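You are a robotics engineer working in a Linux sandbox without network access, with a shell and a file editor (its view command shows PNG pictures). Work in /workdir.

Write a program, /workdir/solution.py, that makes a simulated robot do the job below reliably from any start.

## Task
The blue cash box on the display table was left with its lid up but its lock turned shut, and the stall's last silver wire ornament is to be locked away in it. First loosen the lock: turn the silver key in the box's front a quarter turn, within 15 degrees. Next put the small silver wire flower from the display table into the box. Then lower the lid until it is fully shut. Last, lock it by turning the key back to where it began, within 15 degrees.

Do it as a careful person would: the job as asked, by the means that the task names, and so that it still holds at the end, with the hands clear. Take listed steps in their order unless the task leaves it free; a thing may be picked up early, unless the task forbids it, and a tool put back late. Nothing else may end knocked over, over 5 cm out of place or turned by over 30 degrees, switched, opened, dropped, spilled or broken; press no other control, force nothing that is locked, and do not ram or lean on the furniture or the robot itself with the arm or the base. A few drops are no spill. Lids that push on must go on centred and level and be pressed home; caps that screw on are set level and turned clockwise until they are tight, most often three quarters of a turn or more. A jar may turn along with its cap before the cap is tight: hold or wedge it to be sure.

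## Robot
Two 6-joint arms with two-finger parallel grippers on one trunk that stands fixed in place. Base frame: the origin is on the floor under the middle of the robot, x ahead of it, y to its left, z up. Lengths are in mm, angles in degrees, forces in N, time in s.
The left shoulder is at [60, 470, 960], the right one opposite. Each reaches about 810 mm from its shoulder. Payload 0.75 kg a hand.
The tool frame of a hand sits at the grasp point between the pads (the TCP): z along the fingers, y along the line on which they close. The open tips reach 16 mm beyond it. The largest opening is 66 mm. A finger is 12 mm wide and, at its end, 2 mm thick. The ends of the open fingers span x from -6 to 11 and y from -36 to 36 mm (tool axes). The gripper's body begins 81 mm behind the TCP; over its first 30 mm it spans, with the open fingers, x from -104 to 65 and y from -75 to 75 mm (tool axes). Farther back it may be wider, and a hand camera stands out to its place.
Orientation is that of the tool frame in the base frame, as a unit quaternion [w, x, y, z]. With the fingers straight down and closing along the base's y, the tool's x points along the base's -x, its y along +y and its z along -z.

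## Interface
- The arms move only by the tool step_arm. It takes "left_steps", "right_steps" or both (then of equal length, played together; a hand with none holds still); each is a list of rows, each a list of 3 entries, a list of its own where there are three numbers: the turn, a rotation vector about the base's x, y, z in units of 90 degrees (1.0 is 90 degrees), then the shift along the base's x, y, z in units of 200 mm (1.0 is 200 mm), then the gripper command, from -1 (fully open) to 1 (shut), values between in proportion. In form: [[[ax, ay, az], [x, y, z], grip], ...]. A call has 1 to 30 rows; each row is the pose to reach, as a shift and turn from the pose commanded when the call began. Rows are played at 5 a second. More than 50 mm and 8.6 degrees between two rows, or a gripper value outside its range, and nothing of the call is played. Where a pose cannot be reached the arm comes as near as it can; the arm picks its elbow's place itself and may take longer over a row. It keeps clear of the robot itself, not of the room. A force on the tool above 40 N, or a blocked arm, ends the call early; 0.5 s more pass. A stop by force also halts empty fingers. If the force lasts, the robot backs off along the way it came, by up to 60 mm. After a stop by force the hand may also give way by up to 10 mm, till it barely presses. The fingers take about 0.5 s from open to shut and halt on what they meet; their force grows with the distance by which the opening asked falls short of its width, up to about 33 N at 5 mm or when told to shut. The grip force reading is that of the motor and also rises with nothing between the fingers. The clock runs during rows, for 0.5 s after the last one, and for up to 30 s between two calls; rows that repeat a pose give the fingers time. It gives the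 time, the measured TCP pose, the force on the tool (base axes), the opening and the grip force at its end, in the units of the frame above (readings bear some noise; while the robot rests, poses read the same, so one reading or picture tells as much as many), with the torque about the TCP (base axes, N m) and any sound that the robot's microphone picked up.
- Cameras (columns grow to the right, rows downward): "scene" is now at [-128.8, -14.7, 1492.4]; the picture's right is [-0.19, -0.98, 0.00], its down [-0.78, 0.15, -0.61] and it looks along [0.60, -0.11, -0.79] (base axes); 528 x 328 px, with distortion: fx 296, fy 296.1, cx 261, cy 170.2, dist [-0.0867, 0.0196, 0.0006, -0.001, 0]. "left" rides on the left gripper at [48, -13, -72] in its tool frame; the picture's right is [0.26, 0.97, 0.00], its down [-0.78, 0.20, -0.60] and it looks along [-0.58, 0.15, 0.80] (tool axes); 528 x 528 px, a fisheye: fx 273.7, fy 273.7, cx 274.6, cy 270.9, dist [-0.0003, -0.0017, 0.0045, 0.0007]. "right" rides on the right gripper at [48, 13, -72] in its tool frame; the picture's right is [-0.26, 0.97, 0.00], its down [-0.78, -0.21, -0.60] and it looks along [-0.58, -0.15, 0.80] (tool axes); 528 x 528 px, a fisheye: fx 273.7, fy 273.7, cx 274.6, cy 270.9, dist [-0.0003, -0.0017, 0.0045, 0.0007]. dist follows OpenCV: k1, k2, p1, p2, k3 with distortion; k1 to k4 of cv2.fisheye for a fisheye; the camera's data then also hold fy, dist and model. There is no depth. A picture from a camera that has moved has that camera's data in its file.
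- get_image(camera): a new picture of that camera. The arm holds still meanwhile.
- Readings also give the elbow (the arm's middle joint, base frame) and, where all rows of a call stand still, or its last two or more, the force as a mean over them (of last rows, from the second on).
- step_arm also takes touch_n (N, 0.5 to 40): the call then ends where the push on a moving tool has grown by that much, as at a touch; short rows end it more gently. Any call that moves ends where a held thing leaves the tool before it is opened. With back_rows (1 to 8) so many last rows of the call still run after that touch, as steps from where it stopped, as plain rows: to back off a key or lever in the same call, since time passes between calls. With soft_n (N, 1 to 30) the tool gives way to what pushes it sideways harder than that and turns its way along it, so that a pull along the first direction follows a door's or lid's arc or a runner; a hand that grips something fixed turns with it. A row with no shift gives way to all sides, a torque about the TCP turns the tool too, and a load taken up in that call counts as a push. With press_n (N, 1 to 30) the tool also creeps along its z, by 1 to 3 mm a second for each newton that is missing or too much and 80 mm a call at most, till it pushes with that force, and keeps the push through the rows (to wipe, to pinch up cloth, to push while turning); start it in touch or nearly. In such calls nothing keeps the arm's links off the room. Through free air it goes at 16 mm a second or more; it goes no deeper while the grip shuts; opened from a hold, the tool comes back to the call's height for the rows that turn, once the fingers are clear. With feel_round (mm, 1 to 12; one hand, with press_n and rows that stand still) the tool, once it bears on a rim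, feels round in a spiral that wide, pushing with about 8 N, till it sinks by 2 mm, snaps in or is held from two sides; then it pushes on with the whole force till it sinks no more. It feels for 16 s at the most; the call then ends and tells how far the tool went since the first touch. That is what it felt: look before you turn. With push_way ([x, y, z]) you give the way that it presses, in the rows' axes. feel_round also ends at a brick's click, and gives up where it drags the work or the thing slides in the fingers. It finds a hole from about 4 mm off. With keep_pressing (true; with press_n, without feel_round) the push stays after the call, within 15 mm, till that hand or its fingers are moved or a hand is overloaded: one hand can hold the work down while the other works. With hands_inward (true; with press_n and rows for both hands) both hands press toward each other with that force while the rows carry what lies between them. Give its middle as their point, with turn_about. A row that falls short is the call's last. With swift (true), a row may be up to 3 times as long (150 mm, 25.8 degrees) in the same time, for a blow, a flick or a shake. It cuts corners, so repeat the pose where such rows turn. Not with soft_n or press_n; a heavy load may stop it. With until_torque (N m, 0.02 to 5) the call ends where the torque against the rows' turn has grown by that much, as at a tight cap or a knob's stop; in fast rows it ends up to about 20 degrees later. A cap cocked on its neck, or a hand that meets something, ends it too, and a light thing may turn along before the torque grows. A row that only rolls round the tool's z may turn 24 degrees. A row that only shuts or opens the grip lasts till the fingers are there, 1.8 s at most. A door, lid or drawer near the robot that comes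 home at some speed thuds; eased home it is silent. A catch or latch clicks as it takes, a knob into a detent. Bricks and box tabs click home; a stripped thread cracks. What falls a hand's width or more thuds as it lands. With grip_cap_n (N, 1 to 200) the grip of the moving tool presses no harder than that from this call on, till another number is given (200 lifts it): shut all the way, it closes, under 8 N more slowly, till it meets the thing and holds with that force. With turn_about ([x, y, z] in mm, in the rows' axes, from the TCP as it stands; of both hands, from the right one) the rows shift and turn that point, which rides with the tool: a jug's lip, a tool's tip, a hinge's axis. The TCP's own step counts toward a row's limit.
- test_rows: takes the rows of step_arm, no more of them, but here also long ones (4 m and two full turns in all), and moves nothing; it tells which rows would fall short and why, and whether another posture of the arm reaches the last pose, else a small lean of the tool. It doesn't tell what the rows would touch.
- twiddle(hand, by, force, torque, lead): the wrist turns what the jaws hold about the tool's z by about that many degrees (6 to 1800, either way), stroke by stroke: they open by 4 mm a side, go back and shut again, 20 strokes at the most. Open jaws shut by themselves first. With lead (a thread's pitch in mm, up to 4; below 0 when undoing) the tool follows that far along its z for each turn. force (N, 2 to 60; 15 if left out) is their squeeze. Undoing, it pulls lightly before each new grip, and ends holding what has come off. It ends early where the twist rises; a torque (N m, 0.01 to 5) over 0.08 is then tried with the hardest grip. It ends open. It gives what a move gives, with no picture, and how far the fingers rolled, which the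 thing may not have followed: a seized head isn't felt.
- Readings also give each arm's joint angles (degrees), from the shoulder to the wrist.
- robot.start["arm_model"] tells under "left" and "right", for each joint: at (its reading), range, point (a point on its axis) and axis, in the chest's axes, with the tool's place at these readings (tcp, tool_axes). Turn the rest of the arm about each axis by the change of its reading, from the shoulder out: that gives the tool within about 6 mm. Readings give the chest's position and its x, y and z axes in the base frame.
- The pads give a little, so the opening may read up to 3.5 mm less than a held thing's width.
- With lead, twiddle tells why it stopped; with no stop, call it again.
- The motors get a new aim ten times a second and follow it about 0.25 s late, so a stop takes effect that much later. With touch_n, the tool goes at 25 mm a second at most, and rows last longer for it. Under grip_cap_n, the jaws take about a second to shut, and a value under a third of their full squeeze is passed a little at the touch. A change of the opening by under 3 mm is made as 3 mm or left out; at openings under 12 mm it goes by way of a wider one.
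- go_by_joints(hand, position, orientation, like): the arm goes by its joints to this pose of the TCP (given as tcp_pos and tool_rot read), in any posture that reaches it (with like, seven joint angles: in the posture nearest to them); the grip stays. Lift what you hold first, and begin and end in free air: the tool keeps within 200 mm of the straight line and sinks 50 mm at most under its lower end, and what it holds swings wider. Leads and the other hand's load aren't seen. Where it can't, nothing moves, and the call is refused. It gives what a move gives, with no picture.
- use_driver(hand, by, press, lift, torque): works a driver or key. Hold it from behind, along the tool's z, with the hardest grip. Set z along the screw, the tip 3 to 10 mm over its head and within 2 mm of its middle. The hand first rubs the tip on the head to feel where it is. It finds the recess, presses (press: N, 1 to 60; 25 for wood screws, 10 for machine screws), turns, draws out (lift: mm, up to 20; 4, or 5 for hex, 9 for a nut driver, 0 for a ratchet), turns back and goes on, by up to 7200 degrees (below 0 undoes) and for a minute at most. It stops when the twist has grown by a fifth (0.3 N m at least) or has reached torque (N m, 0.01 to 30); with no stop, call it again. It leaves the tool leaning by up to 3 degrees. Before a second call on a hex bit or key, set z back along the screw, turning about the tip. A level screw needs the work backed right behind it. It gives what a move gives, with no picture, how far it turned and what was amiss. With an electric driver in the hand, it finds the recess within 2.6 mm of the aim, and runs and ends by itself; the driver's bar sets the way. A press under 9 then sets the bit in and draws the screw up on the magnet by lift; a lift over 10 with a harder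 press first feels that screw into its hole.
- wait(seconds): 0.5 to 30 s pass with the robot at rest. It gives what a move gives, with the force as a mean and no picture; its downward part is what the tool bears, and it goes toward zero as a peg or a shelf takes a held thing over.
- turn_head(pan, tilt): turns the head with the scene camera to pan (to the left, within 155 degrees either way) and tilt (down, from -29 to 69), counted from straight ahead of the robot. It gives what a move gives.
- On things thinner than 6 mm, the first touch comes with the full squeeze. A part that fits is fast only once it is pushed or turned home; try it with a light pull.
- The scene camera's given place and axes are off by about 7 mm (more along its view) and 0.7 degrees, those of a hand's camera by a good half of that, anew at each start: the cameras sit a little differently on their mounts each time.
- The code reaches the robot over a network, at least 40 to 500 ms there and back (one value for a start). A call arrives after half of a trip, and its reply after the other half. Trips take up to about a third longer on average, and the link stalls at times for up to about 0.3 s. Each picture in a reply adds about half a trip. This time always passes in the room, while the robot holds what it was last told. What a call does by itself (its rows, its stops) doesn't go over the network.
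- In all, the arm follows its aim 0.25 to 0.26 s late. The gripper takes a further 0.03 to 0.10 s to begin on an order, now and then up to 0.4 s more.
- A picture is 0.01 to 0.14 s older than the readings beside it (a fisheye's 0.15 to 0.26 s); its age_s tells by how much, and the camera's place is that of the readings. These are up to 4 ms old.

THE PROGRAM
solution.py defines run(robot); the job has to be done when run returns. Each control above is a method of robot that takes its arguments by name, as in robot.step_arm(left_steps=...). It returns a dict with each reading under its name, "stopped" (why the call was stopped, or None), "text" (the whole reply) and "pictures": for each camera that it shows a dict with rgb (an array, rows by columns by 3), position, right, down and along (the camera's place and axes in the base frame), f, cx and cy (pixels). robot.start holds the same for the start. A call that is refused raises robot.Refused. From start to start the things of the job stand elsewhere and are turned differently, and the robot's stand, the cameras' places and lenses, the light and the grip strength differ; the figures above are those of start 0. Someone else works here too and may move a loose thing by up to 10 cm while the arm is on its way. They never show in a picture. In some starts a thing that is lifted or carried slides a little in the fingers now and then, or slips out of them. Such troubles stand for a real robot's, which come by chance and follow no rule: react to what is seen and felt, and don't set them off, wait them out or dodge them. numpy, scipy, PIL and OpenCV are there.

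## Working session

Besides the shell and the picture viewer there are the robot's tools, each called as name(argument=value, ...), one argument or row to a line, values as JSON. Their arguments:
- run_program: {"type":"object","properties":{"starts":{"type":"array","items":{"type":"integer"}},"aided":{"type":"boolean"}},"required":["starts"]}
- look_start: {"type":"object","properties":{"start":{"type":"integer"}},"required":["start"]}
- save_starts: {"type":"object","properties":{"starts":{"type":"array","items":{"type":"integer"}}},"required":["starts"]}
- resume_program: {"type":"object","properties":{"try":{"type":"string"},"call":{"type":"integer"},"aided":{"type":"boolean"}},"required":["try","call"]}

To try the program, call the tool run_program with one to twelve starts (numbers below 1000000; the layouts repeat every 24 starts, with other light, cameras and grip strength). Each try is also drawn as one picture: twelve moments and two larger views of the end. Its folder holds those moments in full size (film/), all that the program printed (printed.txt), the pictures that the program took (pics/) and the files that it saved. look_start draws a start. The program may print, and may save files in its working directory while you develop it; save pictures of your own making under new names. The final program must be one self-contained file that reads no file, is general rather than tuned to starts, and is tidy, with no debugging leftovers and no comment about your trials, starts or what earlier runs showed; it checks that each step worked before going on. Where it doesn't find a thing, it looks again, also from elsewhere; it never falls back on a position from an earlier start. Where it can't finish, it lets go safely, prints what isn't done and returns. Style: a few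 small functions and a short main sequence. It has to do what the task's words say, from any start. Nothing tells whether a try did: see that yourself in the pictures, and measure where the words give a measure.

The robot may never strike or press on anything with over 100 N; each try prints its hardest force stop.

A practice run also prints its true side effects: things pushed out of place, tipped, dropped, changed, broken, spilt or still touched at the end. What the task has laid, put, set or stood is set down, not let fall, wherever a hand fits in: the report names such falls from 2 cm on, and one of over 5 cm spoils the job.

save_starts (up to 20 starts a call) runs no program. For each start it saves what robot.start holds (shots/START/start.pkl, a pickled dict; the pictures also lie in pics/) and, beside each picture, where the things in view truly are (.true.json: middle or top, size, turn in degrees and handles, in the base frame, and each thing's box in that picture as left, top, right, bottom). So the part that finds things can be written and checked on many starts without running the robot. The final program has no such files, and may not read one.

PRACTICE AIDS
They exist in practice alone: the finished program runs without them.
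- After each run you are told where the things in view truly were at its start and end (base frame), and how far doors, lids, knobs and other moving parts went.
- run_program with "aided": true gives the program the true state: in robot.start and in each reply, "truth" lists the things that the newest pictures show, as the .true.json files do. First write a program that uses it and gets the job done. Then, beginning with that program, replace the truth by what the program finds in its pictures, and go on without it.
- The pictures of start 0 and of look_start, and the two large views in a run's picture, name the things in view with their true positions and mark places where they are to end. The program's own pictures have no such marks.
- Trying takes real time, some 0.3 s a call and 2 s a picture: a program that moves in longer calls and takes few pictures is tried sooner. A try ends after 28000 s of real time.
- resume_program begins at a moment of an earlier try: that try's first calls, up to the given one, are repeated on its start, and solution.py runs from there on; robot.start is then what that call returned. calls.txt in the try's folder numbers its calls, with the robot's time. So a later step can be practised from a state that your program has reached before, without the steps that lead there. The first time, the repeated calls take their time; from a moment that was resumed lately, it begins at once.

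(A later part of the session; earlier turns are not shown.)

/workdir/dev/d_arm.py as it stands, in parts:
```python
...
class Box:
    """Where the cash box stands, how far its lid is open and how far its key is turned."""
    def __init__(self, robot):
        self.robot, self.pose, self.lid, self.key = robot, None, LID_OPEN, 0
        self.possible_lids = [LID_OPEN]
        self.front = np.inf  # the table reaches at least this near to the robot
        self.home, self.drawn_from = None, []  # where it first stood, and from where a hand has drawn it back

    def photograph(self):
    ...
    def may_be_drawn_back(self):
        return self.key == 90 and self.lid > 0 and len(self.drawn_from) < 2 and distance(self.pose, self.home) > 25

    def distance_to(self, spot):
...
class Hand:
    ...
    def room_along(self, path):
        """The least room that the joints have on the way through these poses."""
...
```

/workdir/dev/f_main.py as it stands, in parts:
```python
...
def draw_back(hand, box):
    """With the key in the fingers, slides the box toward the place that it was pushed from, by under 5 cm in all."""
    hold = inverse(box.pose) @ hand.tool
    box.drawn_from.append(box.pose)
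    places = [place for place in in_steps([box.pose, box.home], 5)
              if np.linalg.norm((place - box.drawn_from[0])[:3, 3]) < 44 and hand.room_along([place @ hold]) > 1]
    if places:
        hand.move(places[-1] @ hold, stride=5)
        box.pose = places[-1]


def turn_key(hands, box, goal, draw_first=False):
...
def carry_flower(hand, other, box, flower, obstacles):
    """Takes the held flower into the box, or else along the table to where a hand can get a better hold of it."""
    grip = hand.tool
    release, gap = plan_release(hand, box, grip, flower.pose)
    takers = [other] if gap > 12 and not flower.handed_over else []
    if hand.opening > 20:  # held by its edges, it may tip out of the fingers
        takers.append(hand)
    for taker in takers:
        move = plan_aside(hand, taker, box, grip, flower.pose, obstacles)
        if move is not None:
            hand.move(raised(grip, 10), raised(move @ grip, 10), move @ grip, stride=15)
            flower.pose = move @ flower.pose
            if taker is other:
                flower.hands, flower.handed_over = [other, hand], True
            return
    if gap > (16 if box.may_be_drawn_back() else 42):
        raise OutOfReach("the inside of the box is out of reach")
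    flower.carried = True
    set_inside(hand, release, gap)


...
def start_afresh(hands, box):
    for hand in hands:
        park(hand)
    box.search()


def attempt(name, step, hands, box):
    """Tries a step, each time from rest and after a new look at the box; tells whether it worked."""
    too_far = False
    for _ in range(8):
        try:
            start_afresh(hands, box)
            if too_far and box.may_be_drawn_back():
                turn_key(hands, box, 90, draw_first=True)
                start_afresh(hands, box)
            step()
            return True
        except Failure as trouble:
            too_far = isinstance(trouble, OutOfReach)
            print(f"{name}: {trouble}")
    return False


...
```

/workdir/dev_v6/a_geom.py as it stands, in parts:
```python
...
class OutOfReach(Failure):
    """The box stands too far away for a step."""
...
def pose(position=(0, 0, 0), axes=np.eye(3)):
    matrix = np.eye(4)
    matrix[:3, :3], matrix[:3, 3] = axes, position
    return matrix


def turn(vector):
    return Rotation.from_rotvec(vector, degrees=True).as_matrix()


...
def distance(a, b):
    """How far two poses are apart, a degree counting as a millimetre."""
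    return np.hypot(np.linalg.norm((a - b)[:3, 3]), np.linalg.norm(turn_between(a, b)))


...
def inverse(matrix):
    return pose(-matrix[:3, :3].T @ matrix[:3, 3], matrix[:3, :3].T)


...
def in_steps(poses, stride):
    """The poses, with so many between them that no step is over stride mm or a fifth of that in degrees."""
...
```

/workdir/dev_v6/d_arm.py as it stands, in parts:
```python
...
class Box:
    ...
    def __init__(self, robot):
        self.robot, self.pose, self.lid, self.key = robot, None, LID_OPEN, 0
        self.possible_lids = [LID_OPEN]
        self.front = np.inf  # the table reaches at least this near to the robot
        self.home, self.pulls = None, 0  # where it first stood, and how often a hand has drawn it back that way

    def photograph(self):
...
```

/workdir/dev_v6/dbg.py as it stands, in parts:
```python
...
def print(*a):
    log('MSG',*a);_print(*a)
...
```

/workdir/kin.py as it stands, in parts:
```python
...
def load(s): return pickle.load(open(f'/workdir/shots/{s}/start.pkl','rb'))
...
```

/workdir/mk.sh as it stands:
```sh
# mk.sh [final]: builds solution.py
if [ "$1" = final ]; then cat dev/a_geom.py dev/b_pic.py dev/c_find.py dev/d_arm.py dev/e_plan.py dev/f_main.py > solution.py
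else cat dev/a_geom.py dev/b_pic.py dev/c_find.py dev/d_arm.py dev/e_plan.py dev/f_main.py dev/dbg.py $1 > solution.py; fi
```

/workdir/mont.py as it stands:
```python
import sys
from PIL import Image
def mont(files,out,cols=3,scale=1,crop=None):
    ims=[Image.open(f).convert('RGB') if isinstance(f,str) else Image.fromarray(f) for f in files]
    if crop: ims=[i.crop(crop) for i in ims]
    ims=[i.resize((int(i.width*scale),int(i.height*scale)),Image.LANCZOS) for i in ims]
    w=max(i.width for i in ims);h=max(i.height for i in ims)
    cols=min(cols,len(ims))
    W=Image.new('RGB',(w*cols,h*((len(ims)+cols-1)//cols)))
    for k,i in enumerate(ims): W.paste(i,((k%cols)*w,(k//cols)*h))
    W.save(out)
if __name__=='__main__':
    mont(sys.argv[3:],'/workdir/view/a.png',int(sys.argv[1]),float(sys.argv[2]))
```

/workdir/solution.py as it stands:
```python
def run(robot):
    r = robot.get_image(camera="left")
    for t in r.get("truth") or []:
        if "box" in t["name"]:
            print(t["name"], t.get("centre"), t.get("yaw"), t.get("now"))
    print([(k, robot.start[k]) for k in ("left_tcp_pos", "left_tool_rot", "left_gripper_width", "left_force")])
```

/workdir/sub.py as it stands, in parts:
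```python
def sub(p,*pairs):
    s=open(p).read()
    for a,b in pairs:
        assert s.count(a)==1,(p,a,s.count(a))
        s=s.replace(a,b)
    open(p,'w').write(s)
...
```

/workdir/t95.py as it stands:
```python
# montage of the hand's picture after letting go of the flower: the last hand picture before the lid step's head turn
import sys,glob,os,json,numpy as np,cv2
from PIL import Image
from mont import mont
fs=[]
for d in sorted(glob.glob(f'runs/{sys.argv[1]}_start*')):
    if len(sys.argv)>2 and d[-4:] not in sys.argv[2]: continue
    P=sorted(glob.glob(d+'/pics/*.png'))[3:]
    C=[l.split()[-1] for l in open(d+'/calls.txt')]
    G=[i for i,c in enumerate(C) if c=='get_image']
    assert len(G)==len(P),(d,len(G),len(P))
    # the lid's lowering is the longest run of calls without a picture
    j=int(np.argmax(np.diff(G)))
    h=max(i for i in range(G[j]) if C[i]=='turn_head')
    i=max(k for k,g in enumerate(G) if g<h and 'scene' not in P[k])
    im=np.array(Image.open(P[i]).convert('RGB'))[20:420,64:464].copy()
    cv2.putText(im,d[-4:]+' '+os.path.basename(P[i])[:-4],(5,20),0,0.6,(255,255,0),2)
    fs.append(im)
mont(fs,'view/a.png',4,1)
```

resume_program(
  try="040_start1038",
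  call=77,
  aided=true,
)

```text
start 1038: the program ran to its end; ended at 109 s after 1 calls; force stops 0; side effects: cash box lid is still touched; picture: runs/043_start1038/film.png
truly, at the start (base frame, mm): cash box key middle [491.0, 66.0, 774.0], turned to 0.0 degrees (shut 0.0, open 90.0); wire flower middle [594.0, -158.0, 762.0], turned 78.0 degrees; cash box middle [578.0, 87.0, 768.0], turned -75.0 degrees; cash box lid middle [702.0, 121.0, 874.0], turned to 105.0 degrees (shut 0.0, open 105.0); potted pink roses middle [538.0, -250.0, 814.0], turned -90.0 degrees
truly, at the end (base frame, mm): cash box key middle [479.0, 47.0, 768.0], turned to 89.7 degrees (shut 0.0, open 90.0); cash box middle [563.0, 76.0, 768.0], turned -68.0 degrees; cash box lid middle [561.0, 75.0, 822.0], turned to 3.7 degrees (shut 0.0, open 105.0); potted scarlet roses middle [585.0, 409.0, 813.0], turned -90.0 degrees; potted pink roses middle [538.0, -250.0, 814.0], turned -90.0 degrees; teal flower card middle [799.0, 231.0, 867.0], turned -90.0 degrees; blue card pack middle [657.0, -220.0, 787.0], turned -98.0 degrees; blue card pack middle [675.0, -222.0, 787.0], turned -98.0 degrees; right acrylic card tray middle [675.0, -222.0, 785.0], turned -98.0 degrees; blue card pack middle [692.0, -225.0, 787.0], turned -98.0 degrees; black loop flower middle [563.0, -513.0, 836.0], turned -89.0 degrees; green flower card middle [775.0, 289.0, 1019.0], turned -90.0 degrees; contact card bundle middle [561.0, -389.0, 773.0], turned -104.0 degrees; card spinner middle [845.0, 259.0, 762.0], turned -90.0 degrees; picture sign middle [614.0, -402.0, 826.0], turned -104.0 degrees; business card stand middle [561.0, -389.0, 760.0], turned -104.0 degrees
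truly, parts that move: cash box key turns from 0 (shut) to 90 (open) degrees: 0 at the start, 0 to 89.7 on the way, 89.7 at the end; cash box lid turns from 0 (shut) to 105 (open) degrees: 105 at the start, 3.7 to 105 on the way, 3.7 at the end
cash box key [479.0, 47.0, 768.0] None 89.7
cash box [563.0, 76.0, 768.0] -68.0 None
cash box lid [561.0, 75.0, 822.0] None 3.7
[('left_tcp_pos', [489.3, 107.0, 828.3]), ('left_tool_rot', [0.294, 0.549, 0.684, 0.379]), ('left_gripper_width', 65.9), ('left_force', [3.6, -5.8, 1.7])]
```

resume_program(
  try="040_start1038",
  call=80,
  aided=true,
)

```text
start 1038: the program ran to its end; ended at 113 s after 1 calls; force stops 0; side effects: cash box is still touched; cash box lid is still touched; picture: runs/044_start1038/film.png
truly, at the start (base frame, mm): cash box key middle [491.0, 66.0, 774.0], turned to 0.0 degrees (shut 0.0, open 90.0); wire flower middle [594.0, -158.0, 762.0], turned 78.0 degrees; cash box middle [578.0, 87.0, 768.0], turned -75.0 degrees; cash box lid middle [702.0, 121.0, 874.0], turned to 105.0 degrees (shut 0.0, open 105.0); potted pink roses middle [538.0, -250.0, 814.0], turned -90.0 degrees
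truly, at the end (base frame, mm): cash box key middle [479.0, 47.0, 768.0], turned to 89.8 degrees (shut 0.0, open 90.0); cash box middle [563.0, 76.0, 768.0], turned -68.0 degrees; cash box lid middle [560.0, 75.0, 819.0], turned to 2.2 degrees (shut 0.0, open 105.0); potted scarlet roses middle [585.0, 409.0, 813.0], turned -90.0 degrees; potted pink roses middle [538.0, -250.0, 814.0], turned -90.0 degrees; teal flower card middle [799.0, 231.0, 867.0], turned -90.0 degrees; blue card pack middle [657.0, -220.0, 787.0], turned -98.0 degrees; blue card pack middle [675.0, -222.0, 787.0], turned -98.0 degrees; right acrylic card tray middle [675.0, -222.0, 785.0], turned -98.0 degrees; blue card pack middle [692.0, -225.0, 787.0], turned -98.0 degrees; black loop flower middle [563.0, -513.0, 836.0], turned -89.0 degrees; green flower card middle [775.0, 289.0, 1019.0], turned -90.0 degrees; contact card bundle middle [561.0, -389.0, 773.0], turned -104.0 degrees; card spinner middle [845.0, 259.0, 762.0], turned -90.0 degrees; picture sign middle [614.0, -402.0, 826.0], turned -104.0 degrees; business card stand middle [561.0, -389.0, 760.0], turned -104.0 degrees
truly, parts that move: cash box key turns from 0 (shut) to 90 (open) degrees: 0 at the start, 0 to 89.8 on the way, 89.8 at the end; cash box lid turns from 0 (shut) to 105 (open) degrees: 105 at the start, 2.2 to 105 on the way, 2.2 at the end
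cash box key [479.0, 47.0, 768.0] None 89.8
cash box [563.0, 76.0, 768.0] -68.0 None
cash box lid [560.0, 75.0, 819.0] None 2.2
[('left_tcp_pos', [488.3, 106.9, 823.7]), ('left_tool_rot', [0.296, 0.547, 0.683, 0.384]), ('left_gripper_width', 64.4), ('left_force', [3.3, 3.1, 5.2])]
```

resume_program(
  try="040_start1038",
  call=71,
  aided=true,
)

```text
start 1038: the program ran to its end; ended at 96 s after 1 calls; force stops 0; side effects: cash box lid is still touched; picture: runs/045_start1038/film.png
truly, at the start (base frame, mm): cash box key middle [491.0, 66.0, 774.0], turned to 0.0 degrees (shut 0.0, open 90.0); wire flower middle [594.0, -158.0, 762.0], turned 78.0 degrees; cash box middle [578.0, 87.0, 768.0], turned -75.0 degrees; cash box lid middle [702.0, 121.0, 874.0], turned to 105.0 degrees (shut 0.0, open 105.0); potted pink roses middle [538.0, -250.0, 814.0], turned -90.0 degrees
truly, at the end (base frame, mm): cash box key middle [490.0, 69.0, 768.0], turned to 89.5 degrees (shut 0.0, open 90.0); wire flower middle [568.0, 10.0, 764.0], turned -143.0 degrees; cash box middle [577.0, 88.0, 768.0], turned -75.0 degrees; cash box lid middle [701.0, 121.0, 874.0], turned to 105.0 degrees (shut 0.0, open 105.0); teal flower card middle [799.0, 231.0, 867.0], turned -90.0 degrees; green flower card middle [775.0, 289.0, 1019.0], turned -90.0 degrees; teal and red flower card middle [844.0, 313.0, 867.0], turned 150.0 degrees; card spinner carousel middle [845.0, 259.0, 1022.0], turned to 0.0 degrees (shut 0.0, open 360.0); green and yellow flower card middle [854.0, 183.0, 1019.0], turned 30.0 degrees; teal and yellow flower card middle [892.0, 233.0, 867.0], turned 30.0 degrees; card spinner middle [845.0, 259.0, 762.0], turned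 -90.0 degrees; pink flower card middle [799.0, 231.0, 1107.0], turned -90.0 degrees; potted scarlet roses middle [585.0, 409.0, 813.0], turned -90.0 degrees; pink and red flower card middle [844.0, 313.0, 1107.0], turned 150.0 degrees; pink and yellow flower card middle [892.0, 233.0, 1107.0], turned 30.0 degrees; purple flower card middle [775.0, 289.0, 1220.0], turned -90.0 degrees
truly, parts that move: cash box key turns from 0 (shut) to 90 (open) degrees: 0 at the start, 0 to 89.5 on the way, 89.5 at the end; cash box lid turns from 0 (shut) to 105 (open) degrees: 105 at the start, 105 to 105 on the way, 105 at the end; card spinner carousel turns from 0 (shut) to 360 (open) degrees: 0 at the start, 0 to 0 on the way, 0 at the end
cash box key [490.0, 69.0, 768.0] None 89.5
cash box [577.0, 88.0, 768.0] -75.0 None
cash box lid [701.0, 121.0, 874.0] None 105.0
[('left_tcp_pos', [693.9, 220.5, 907.2]), ('left_tool_rot', [0.264, 0.524, 0.801, 0.121]), ('left_gripper_width', 65.9), ('left_force', [-28.5, 13.3, -1.8])]
```

resume_program(
  try="040_start1038",
  call=72,
  aided=true,
)

```text
start 1038: the program ran to its end; ended at 99 s after 1 calls; force stops 0; side effects: cash box lid is still touched; picture: runs/046_start1038/film.png
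truly, at the start (base frame, mm): cash box key middle [491.0, 66.0, 774.0], turned to 0.0 degrees (shut 0.0, open 90.0); wire flower middle [594.0, -158.0, 762.0], turned 78.0 degrees; cash box middle [578.0, 87.0, 768.0], turned -75.0 degrees; cash box lid middle [702.0, 121.0, 874.0], turned to 105.0 degrees (shut 0.0, open 105.0); potted pink roses middle [538.0, -250.0, 814.0], turned -90.0 degrees
truly, at the end (base frame, mm): cash box key middle [490.0, 69.0, 768.0], turned to 89.5 degrees (shut 0.0, open 90.0); wire flower middle [568.0, 10.0, 764.0], turned -143.0 degrees; cash box middle [577.0, 88.0, 768.0], turned -75.0 degrees; cash box lid middle [624.0, 101.0, 878.0], turned to 53.2 degrees (shut 0.0, open 105.0); teal flower card middle [799.0, 231.0, 867.0], turned -90.0 degrees; green flower card middle [775.0, 289.0, 1019.0], turned -90.0 degrees; green and yellow flower card middle [854.0, 183.0, 1019.0], turned 30.0 degrees; pink flower card middle [799.0, 231.0, 1107.0], turned -90.0 degrees; card spinner carousel middle [845.0, 259.0, 1022.0], turned to 0.0 degrees (shut 0.0, open 360.0); potted scarlet roses middle [585.0, 409.0, 813.0], turned -90.0 degrees; teal and red flower card middle [844.0, 313.0, 867.0], turned 150.0 degrees; teal and yellow flower card middle [892.0, 233.0, 867.0], turned 30.0 degrees; card spinner middle [845.0, 259.0, 762.0], turned -90.0 degrees; pink and red flower card middle [844.0, 313.0, 1107.0], turned 150.0 degrees; pink and yellow flower card middle [892.0, 233.0, 1107.0], turned 30.0 degrees; purple flower card middle [775.0, 289.0, 1220.0], turned -90.0 degrees
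truly, parts that move: cash box key turns from 0 (shut) to 90 (open) degrees: 0 at the start, 0 to 89.5 on the way, 89.5 at the end; cash box lid turns from 0 (shut) to 105 (open) degrees: 105 at the start, 53.2 to 105 on the way, 53.2 at the end; card spinner carousel turns from 0 (shut) to 360 (open) degrees: 0 at the start, 0 to 0 on the way, 0 at the end
cash box key [490.0, 69.0, 768.0] None 89.5
cash box [577.0, 88.0, 768.0] -75.0 None
cash box lid [625.0, 101.0, 878.0] None 53.2
[('left_tcp_pos', [602.3, 165.8, 916.4]), ('left_tool_rot', [0.267, 0.583, 0.746, 0.179]), ('left_gripper_width', 65.5), ('left_force', [21.8, -14.9, -1.5])]
```

```bash
cd /workdir && ls runs/042_start1038/pics runs/046_start1038/pics | grep png; python - <<'E'
import glob,pickle,numpy as np
from PIL import Image
from mont import mont
fs=[np.array(Image.open(sorted(glob.glob(f'runs/{r}_start1038/pics/*left.png'))[-1]).convert('RGB')) for r in('046','042')]
fs.append(pickle.load(open('runs/041_start1038/h05_left.pkl','rb'))['pic']['rgb'])
fs=[(255*(f/255)**.7).astype(np.uint8) for f in fs]
mont(fs,'view/a.png',3,1)
d=pickle.load(open('runs/041_start1038/h05_left.pkl','rb'));print(d['reading'][:3,3],d['tool'][:3,3])
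E
```

```text
091_left.png
089_left.png
[506.6 116.1 837.3] [496.18120551 113.5601399  843.5503038 ]
```

View /workdir/view/a.png

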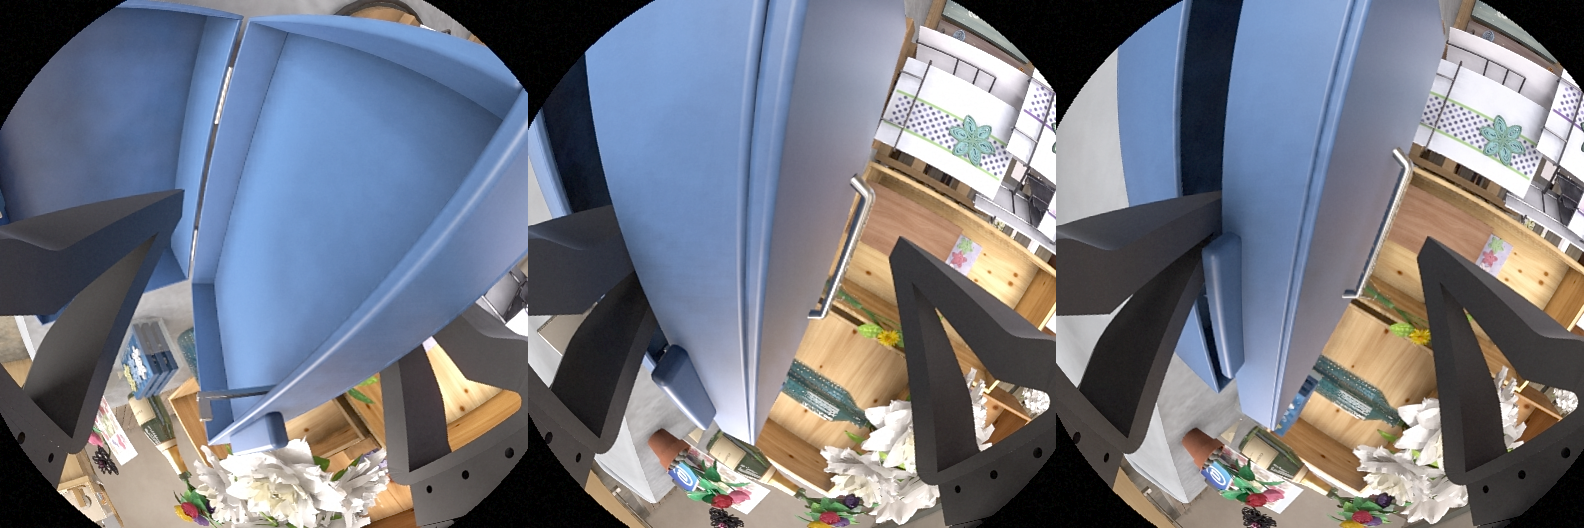

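```bash
cd /workdir && python - <<'E'
from sub import sub
sub('dev/f_main.py',
('''    """With the key in the fingers, slides the box toward the place that it was pushed from, by under 5 cm in all."""
    hold = inverse(box.pose) @ hand.tool
    box.drawn_from.append(box.pose)
    places = [place for place in in_steps([box.pose, box.home], 5)
              if np.linalg.norm((place - box.drawn_from[0])[:3, 3]) < 44 and hand.room_along([place @ hold]) > 1]
''','''    """With the key in the fingers, slides the box up to 5 cm back toward the place that it was pushed from."""
    hold = inverse(box.pose) @ hand.tool
    places = [place for place in in_steps([box.pose, box.home], 5)[:11] if hand.room_along([place @ hold]) > 1]
'''),
('''def attempt(name''','''def bring_back(hands, box):
    """Draws a box that was pushed out of reach by its key, till it stands near its first place again."""
    while box.may_be_drawn_back():
        box.pulls += 1
        with suppress(Failure):
            turn_key(hands, box, 90, draw_first=True)
        start_afresh(hands, box)


def attempt(name'''),
('''            if too_far and box.may_be_drawn_back():
                turn_key(hands, box, 90, draw_first=True)
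                start_afresh(hands, box)
''','''            if too_far:
                bring_back(hands, box)
'''))
sub('dev/d_arm.py',
("        self.home, self.drawn_from = None, []  # where it first stood, and from where a hand has drawn it back\n",
"        self.home, self.pulls = None, 0  # where it first stood, and how often a hand has drawn it back that way\n"),
("        return self.key == 90 and self.lid > 0 and len(self.drawn_from) < 2 and distance(self.pose, self.home) > 25\n",
 "        return self.key > 45 and self.lid > 0 and self.pulls < 4 and np.linalg.norm((self.pose - self.home)[:3, 3]) > 35\n"))
E
cat > mkhook2.py <<'E'
# mkhook2.py START out x y bearing [force]: resume hook after the box was moved; home given
import sys
from kin import load
s=load(int(sys.argv[1])%24)
S={k:s[k] for k in('arm_model','chest position','chest axes')}
x,y,b=map(float,sys.argv[3:6])
open(sys.argv[2],'w').write(f'''# hook: resume after the box was moved
_S={S!r}
_run=run
def run(robot):
    for k,v in _S.items(): robot.start.setdefault(k,v)
    robot.start.setdefault('pictures',{{}})
    for n in('left','right'):
        if n not in robot.start['pictures']: robot.start['pictures'][n]=robot.get_image(camera=n)['pictures'][n]
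    _run(robot)
_bi=Box.__init__
def _hbi(self,robot):
    _bi(self,robot);self.home=pose([{x},{y},740],turn(Z*{b}));self.front={x}-45
Box.__init__=_hbi
'''+('''_pl=plan_lid
def plan_lid(hand,box):
    if box.pulls==0: raise OutOfReach('forced')
    return _pl(hand,box)
''' if len(sys.argv)>6 else ''))
E
python mkhook2.py 1032 dev/hk9.py 593.3 66.5 30.3; python mkhook2.py 1032 dev/hk10.py 593.3 66.5 30.3 force; sh mk.sh dev/hk9.py; python -c "import solution"
```

```text
(no output)
```

resume_program(
  try="040_start1032",
  call=14,
  aided=true,
)

```text
start 1032: the program ran to its end; ended at 210 s after 108 calls; force stops 0; side effects: none; picture: runs/047_start1032/film.png
truly, at the start (base frame, mm): cash box key middle [514.0, 16.0, 774.0], turned to 0.0 degrees (shut 0.0, open 90.0); wire flower middle [524.0, -147.0, 762.0], turned 106.0 degrees; cash box middle [591.0, 58.0, 768.0], turned -60.0 degrees; cash box lid middle [703.0, 123.0, 874.0], turned to 105.0 degrees (shut 0.0, open 105.0)
truly, at the end (base frame, mm): cash box middle [662.0, 16.0, 768.0], turned -49.0 degrees; cash box lid middle [660.0, 14.0, 816.0], turned to -0.0 degrees (shut 0.0, open 105.0); potted pink roses middle [538.0, -300.0, 814.0], turned -90.0 degrees; potted scarlet roses middle [585.0, 359.0, 813.0], turned -90.0 degrees; contact card bundle middle [561.0, -439.0, 773.0], turned -104.0 degrees; black loop flower middle [563.0, -563.0, 836.0], turned -89.0 degrees; picture sign middle [614.0, -452.0, 826.0], turned -104.0 degrees
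truly, parts that move: cash box key turns from 0 (shut) to 90 (open) degrees: 0 at the start, 0 to 89.7 on the way, 0 at the end; cash box lid turns from 0 (shut) to 105 (open) degrees: 105 at the start, -0 to 105 on the way, -0 at the end; card spinner carousel turns from 0 (shut) to 360 (open) degrees: 0 at the start, 0 to 0 on the way, 0 at the end
```

```bash
cd /workdir && sh mk.sh dev/hk10.py
```

```text
(no output)
```

resume_program(
  try="040_start1032",
  call=14,
  aided=true,
)

```text
start 1032: the program ran to its end; ended at 280 s after 156 calls; force stops 0; side effects: none; picture: runs/048_start1032/film.png
truly, at the start (base frame, mm): cash box key middle [514.0, 16.0, 774.0], turned to 0.0 degrees (shut 0.0, open 90.0); wire flower middle [524.0, -147.0, 762.0], turned 106.0 degrees; cash box middle [591.0, 58.0, 768.0], turned -60.0 degrees; cash box lid middle [703.0, 123.0, 874.0], turned to 105.0 degrees (shut 0.0, open 105.0)
truly, at the end (base frame, mm): cash box middle [617.0, 43.0, 768.0], turned -66.0 degrees; cash box lid middle [614.0, 41.0, 816.0], turned to -0.0 degrees (shut 0.0, open 105.0); potted pink roses middle [538.0, -300.0, 814.0], turned -90.0 degrees; potted scarlet roses middle [585.0, 359.0, 813.0], turned -90.0 degrees; contact card bundle middle [561.0, -439.0, 773.0], turned -104.0 degrees; black loop flower middle [563.0, -563.0, 836.0], turned -89.0 degrees; picture sign middle [614.0, -452.0, 826.0], turned -104.0 degrees; business card stand middle [561.0, -439.0, 760.0], turned -104.0 degrees
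truly, parts that move: cash box key turns from 0 (shut) to 90 (open) degrees: 0 at the start, 0 to 90 on the way, 1 at the end; cash box lid turns from 0 (shut) to 105 (open) degrees: 105 at the start, -0 to 105 on the way, -0 at the end; card spinner carousel turns from 0 (shut) to 360 (open) degrees: 0 at the start, 0 to 0 on the way, 0 at the end
Shutting the lid: forced
```

```bash
cd /workdir && for r in 047 048; do echo == $r; grep -E "MSG|locate|held thing|stopped|plan_lid|plan_rel|thud|ox lid': \[[0-9]\.|ox lid': \[[0-9][0-9]\." runs/${r}_start1032/log.txt | sed "s/'flower'.*'sh box'/'sh box'/; s/, ' roses'.*//" | cut -c1-250; done; sh mk.sh dev/hk7.py
```

```text
== 047
  locate [656.5  25.7 740. ] 41.8 105.0 (1.3s)
  locate [656.6  25.9 740. ] 42.0 105.0 (1.3s)
  > plan_release (array([657.9, -49.7, 790.4]), 32, 42, np.float64(10.0)) (1.8s)
  locate [656.6  25.8 740. ] 42.1 105.0 (1.3s)
  > plan_lid ((14, 108, -40, 40), -50) (0.4s)
    TRUTH {'ox key': [89.5], 'sh box': [[660.0, 15.0, 768.0], -49.0, 0], 'ox lid': [3.3]
  locate [664.4  22.9 740. ] 40.9 0 (4.8s)
  locate [664.4  22.9 740. ] 40.9 0 (1.2s)
== 048
  locate [656.3  25.7 740. ] 41.8 105.0 (1.2s)
  locate [656.4  25.3 740. ] 42.1 105.0 (1.3s)
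  > plan_release (array([657.9, -50.4, 790.2]), 31, 43, np.float64(10.0)) (2.0s)
  locate [656.4  25.4 740. ] 42.0 105.0 (1.2s)
MSG Shutting the lid: forced
  locate [656.6  25.4 740. ] 42.0 105.0 (1.2s)
  locate [633.9  46.9 740. ] 31.0 105.0 (1.3s)
  [178.3] r step_arm  box-rel [-143.7   40.8   42.1] q [ 56.  53.  76. -74.  33.  14.] w 0.0 17.9 F [ 2.  4. -1.] M [-0.1  0.1 -0.2] stopped in row 10 (right hand): the held thing left the tool; the commanded pose is now the measured one 
  locate [615.7  51.8 740. ] 22.7 105.0 (1.2s)
  > plan_lid ((14, 108, -40, 40), -5) (0.3s)
    TRUTH {'ox key': [90.0], 'sh box': [[614.0, 43.0, 768.0], -67.0, 0], 'ox lid': [5.8]
  locate [611.7  46.9 740. ] 24.8 0 (4.4s)
  locate [611.8  46.9 740. ] 24.8 0 (1.1s)
```

resume_program(
  try="034_start359",
  call=15,
  aided=true,
)

```text
start 359: the program ran to its end; ended at 355 s after 217 calls; force stops 0; side effects: none; picture: runs/049_start359/film.png
truly, at the start (base frame, mm): cash box key middle [566.0, 51.0, 774.0], turned to 0.0 degrees (shut 0.0, open 90.0); wire flower middle [609.0, -102.0, 762.0], turned -111.0 degrees; cash box middle [641.0, 97.0, 768.0], turned -57.0 degrees; cash box lid middle [749.0, 168.0, 874.0], turned to 105.0 degrees (shut 0.0, open 105.0)
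truly, at the end (base frame, mm): cash box key middle [599.0, 42.0, 774.0], turned to 0.0 degrees (shut 0.0, open 90.0); cash box middle [678.0, 82.0, 768.0], turned -62.0 degrees; cash box lid middle [675.0, 80.0, 816.0], turned to -0.0 degrees (shut 0.0, open 105.0); potted pink roses middle [588.0, -250.0, 814.0], turned -90.0 degrees; black loop flower middle [613.0, -513.0, 836.0], turned -89.0 degrees; contact card bundle middle [611.0, -389.0, 773.0], turned -104.0 degrees; picture sign middle [664.0, -402.0, 826.0], turned -104.0 degrees
truly, parts that move: cash box key turns from 0 (shut) to 90 (open) degrees: 0 at the start, 0 to 90 on the way, 0 at the end; cash box lid turns from 0 (shut) to 105 (open) degrees: 105 at the start, -0 to 105 on the way, -0 at the end; card spinner carousel turns from 0 (shut) to 360 (open) degrees: 0 at the start, 0 to 0 on the way, 0 at the end
Putting the flower in: the inside of the box is out of reach
```

```bash
cd /workdir && python t95.py 040
```

```text
(no output)
```

View /workdir/view/a.png

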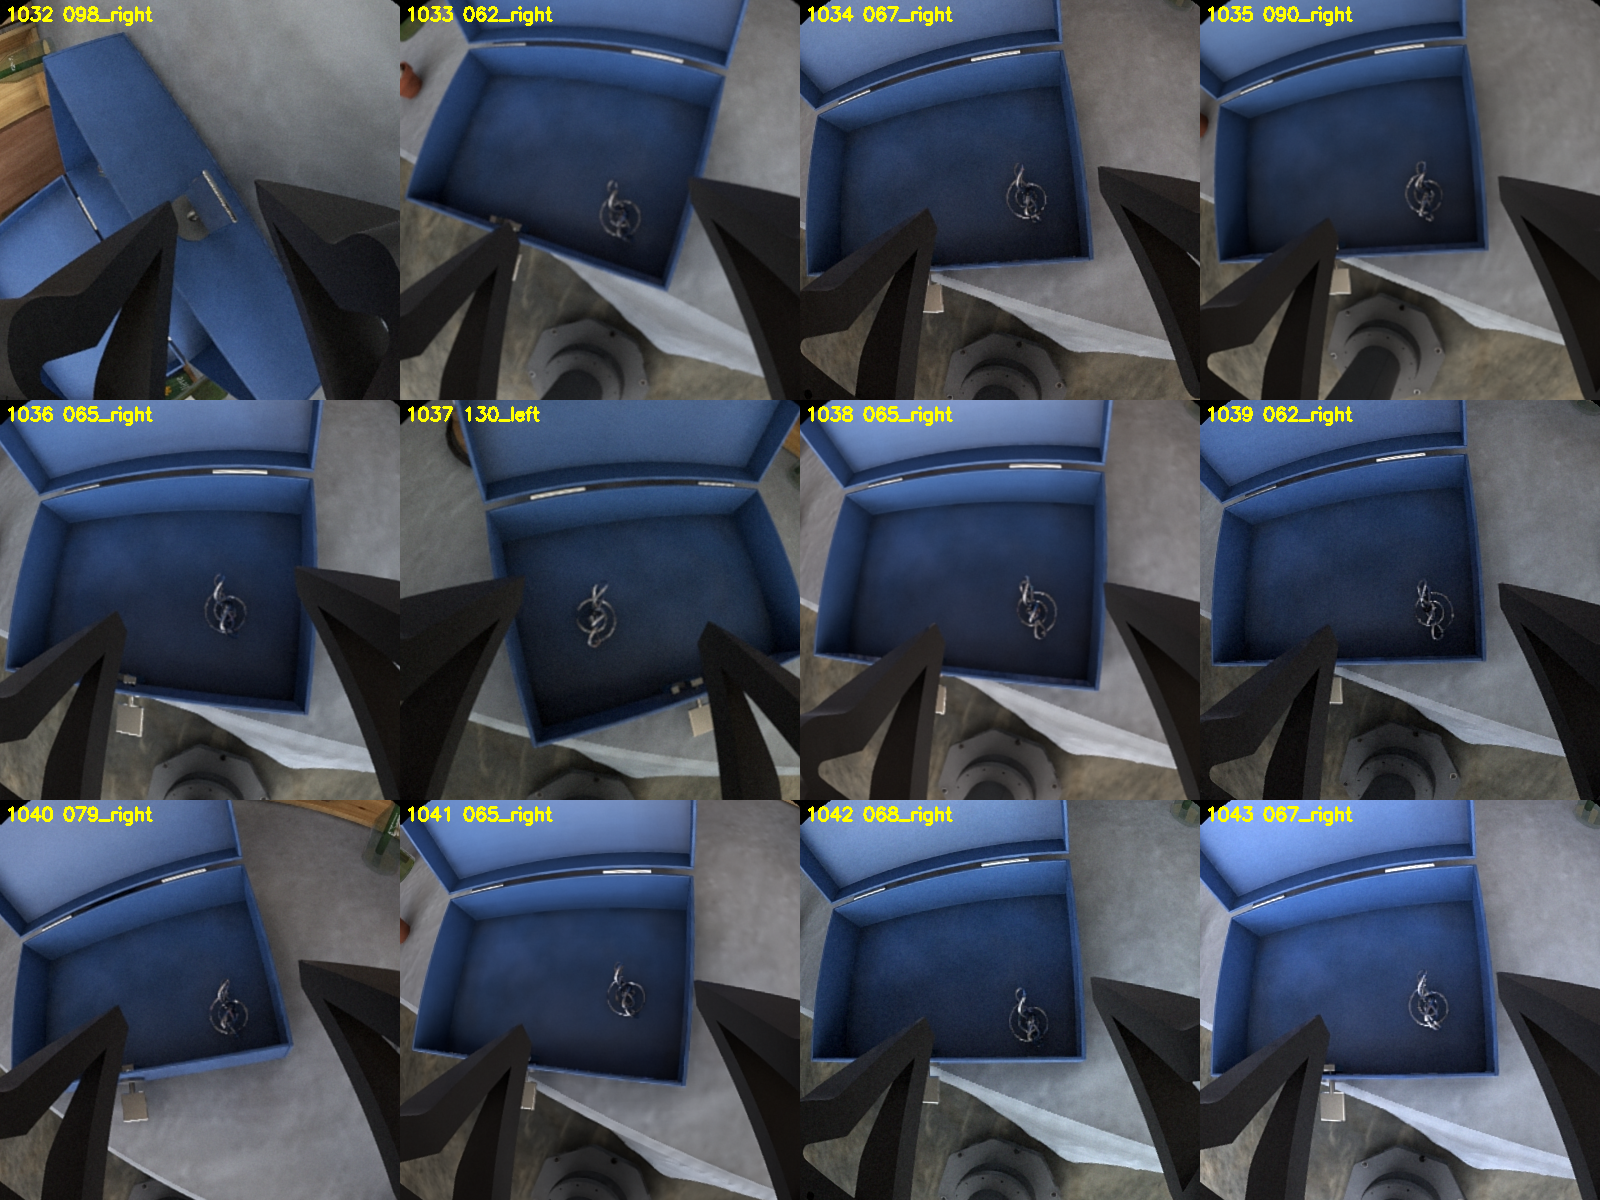

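```bash
cd /workdir && grep -E "MSG|locate|held thing|stopped|plan_|thud| w 0\.0| w [1-4]\.[0-9] " runs/049_start359/log.txt | sed "s/'flower'.*'sh box'/'sh box'/; s/, ' roses'.*//" | cut -c1-270
```

```text
  locate [698.3  58.7 740. ] 42.5 105.0 (1.3s)
  > plan_key ('right', 19, 39, array([-0.5, -0.4, -0.7])) (0.2s)
  locate [699.5  58.5 740. ] 43.5 105.0 (1.2s)
  > plan_pick [22. 56. 66.] (0.3s)
  > plan_release (array([721. , -31.4, 783.2]), 36, 56, inf) (0.3s)
  > plan_aside None (4.1s)
MSG Putting the flower in: the inside of the box is out of reach
  locate [699.5  58.6 740. ] 43.5 105.0 (1.2s)
  > plan_key ('right', 19, 39, array([ 0.3, -0.9, -0. ])) (0.2s)
  locate [677.3  84.  740. ] 32.2 105.0 (1.1s)
  > plan_key ('right', 24, 39, array([ 0.4, -0.9, -0. ])) (0.2s)
  [150.0] r step_arm  box-rel [-131.8   34.3   41.5] q [ 52.  61.  58. -61.  24. -14.] w 0.0 16.6 F [ 1.  3. -0.] M [-0.1  0.1 -0.2] stopped in row 8 (right hand): the held thing left the tool; the commanded pose is now the measured one 
  locate [678.3  91.5 740. ] 29.2 105.0 (1.2s)
  > plan_key ('left', -3, 39, array([0., 1., 0.])) (0.2s)
  [177.7] l step_arm  box-rel [-132.7   18.3   33.8] q [ 54.  62.  57. -63.  46.   1.] w 0.0 16.7 F [-3.  4.  0.] M [ 0.1 -0.1  0. ] stopped in row 4 (left hand): the held thing left the tool; the commanded pose is now the measured one 
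  locate [681.4  91.5 740. ] 30.0 105.0 (1.1s)
  > plan_key ('right', 30, 39, array([ 0.5, -0.9, -0. ])) (0.2s)
  [203.6] r step_arm  box-rel [-137.7   22.    36.3] q [ 50.  60.  60. -54.  16. -25.] w 0.0 16.6 F [-3. -4.  1.] M [ 0.1 -0.1  0.2] stopped in row 7 (right hand): the held thing left the tool; the commanded pose is now the measured one 
  locate [681.9  96.2 740. ] 28.3 105.0 (1.1s)
  > plan_pick [22. 48. 66.] (0.4s)
  > plan_release (array([670.2, -19.7, 799.5]), 34, 34, np.float64(16.0)) (2.5s)
  > plan_aside None (3.4s)
  locate [681.7  96.2 740. ] 28.4 105.0 (1.3s)
  > plan_lid ((20, 116, -70, 15), -36) (0.4s)
  locate [681.3  95.8 740. ] 28.9 0 (4.9s)
  locate [681.8  95.9 740. ] 28.9 0 (1.1s)
  > plan_key ('left', -3, 39, array([0.1, 1. , 0. ])) (0.2s)
```

```bash
cd /workdir && python - <<'E'
from sub import sub
sub('dev/f_main.py',("    if gap > (16 if box.may_be_drawn_back() else 42):","    if gap > (28 if box.may_be_drawn_back() else 42):"),
('''"""Draws a box that was pushed out of reach by its key, till it stands near its first place again."""''','''"""Where the box was pushed out of reach, draws it back by its key till it stands near its first place."""'''))
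sub('dev/d_arm.py',("        return self.key > 45 and self.lid > 0 and self.pulls < 4 and np.linalg.norm((self.pose - self.home)[:3, 3]) > 35\n",
"        pushed_away = np.linalg.norm((self.pose - self.home)[:3, 3]) > 35\n        return pushed_away and self.key > 45 and self.lid > 0 and self.pulls < 4\n"))
E
sh mk.sh final && python -c "import solution" && python t81.py; cp solution.py solution_v7.py; rm -rf dev_v7; cp -r dev dev_v7
```

```text
unused ['run', '_', '__init__']
long [] 1318
[(24, 'find_mount'), (23, 'turn_key'), (23, '__init__'), (22, 'plan_release'), (21, 'stow_flower'), (21, 'plan_aside'), (20, 'lower_lid'), (19, 'survey')]
```

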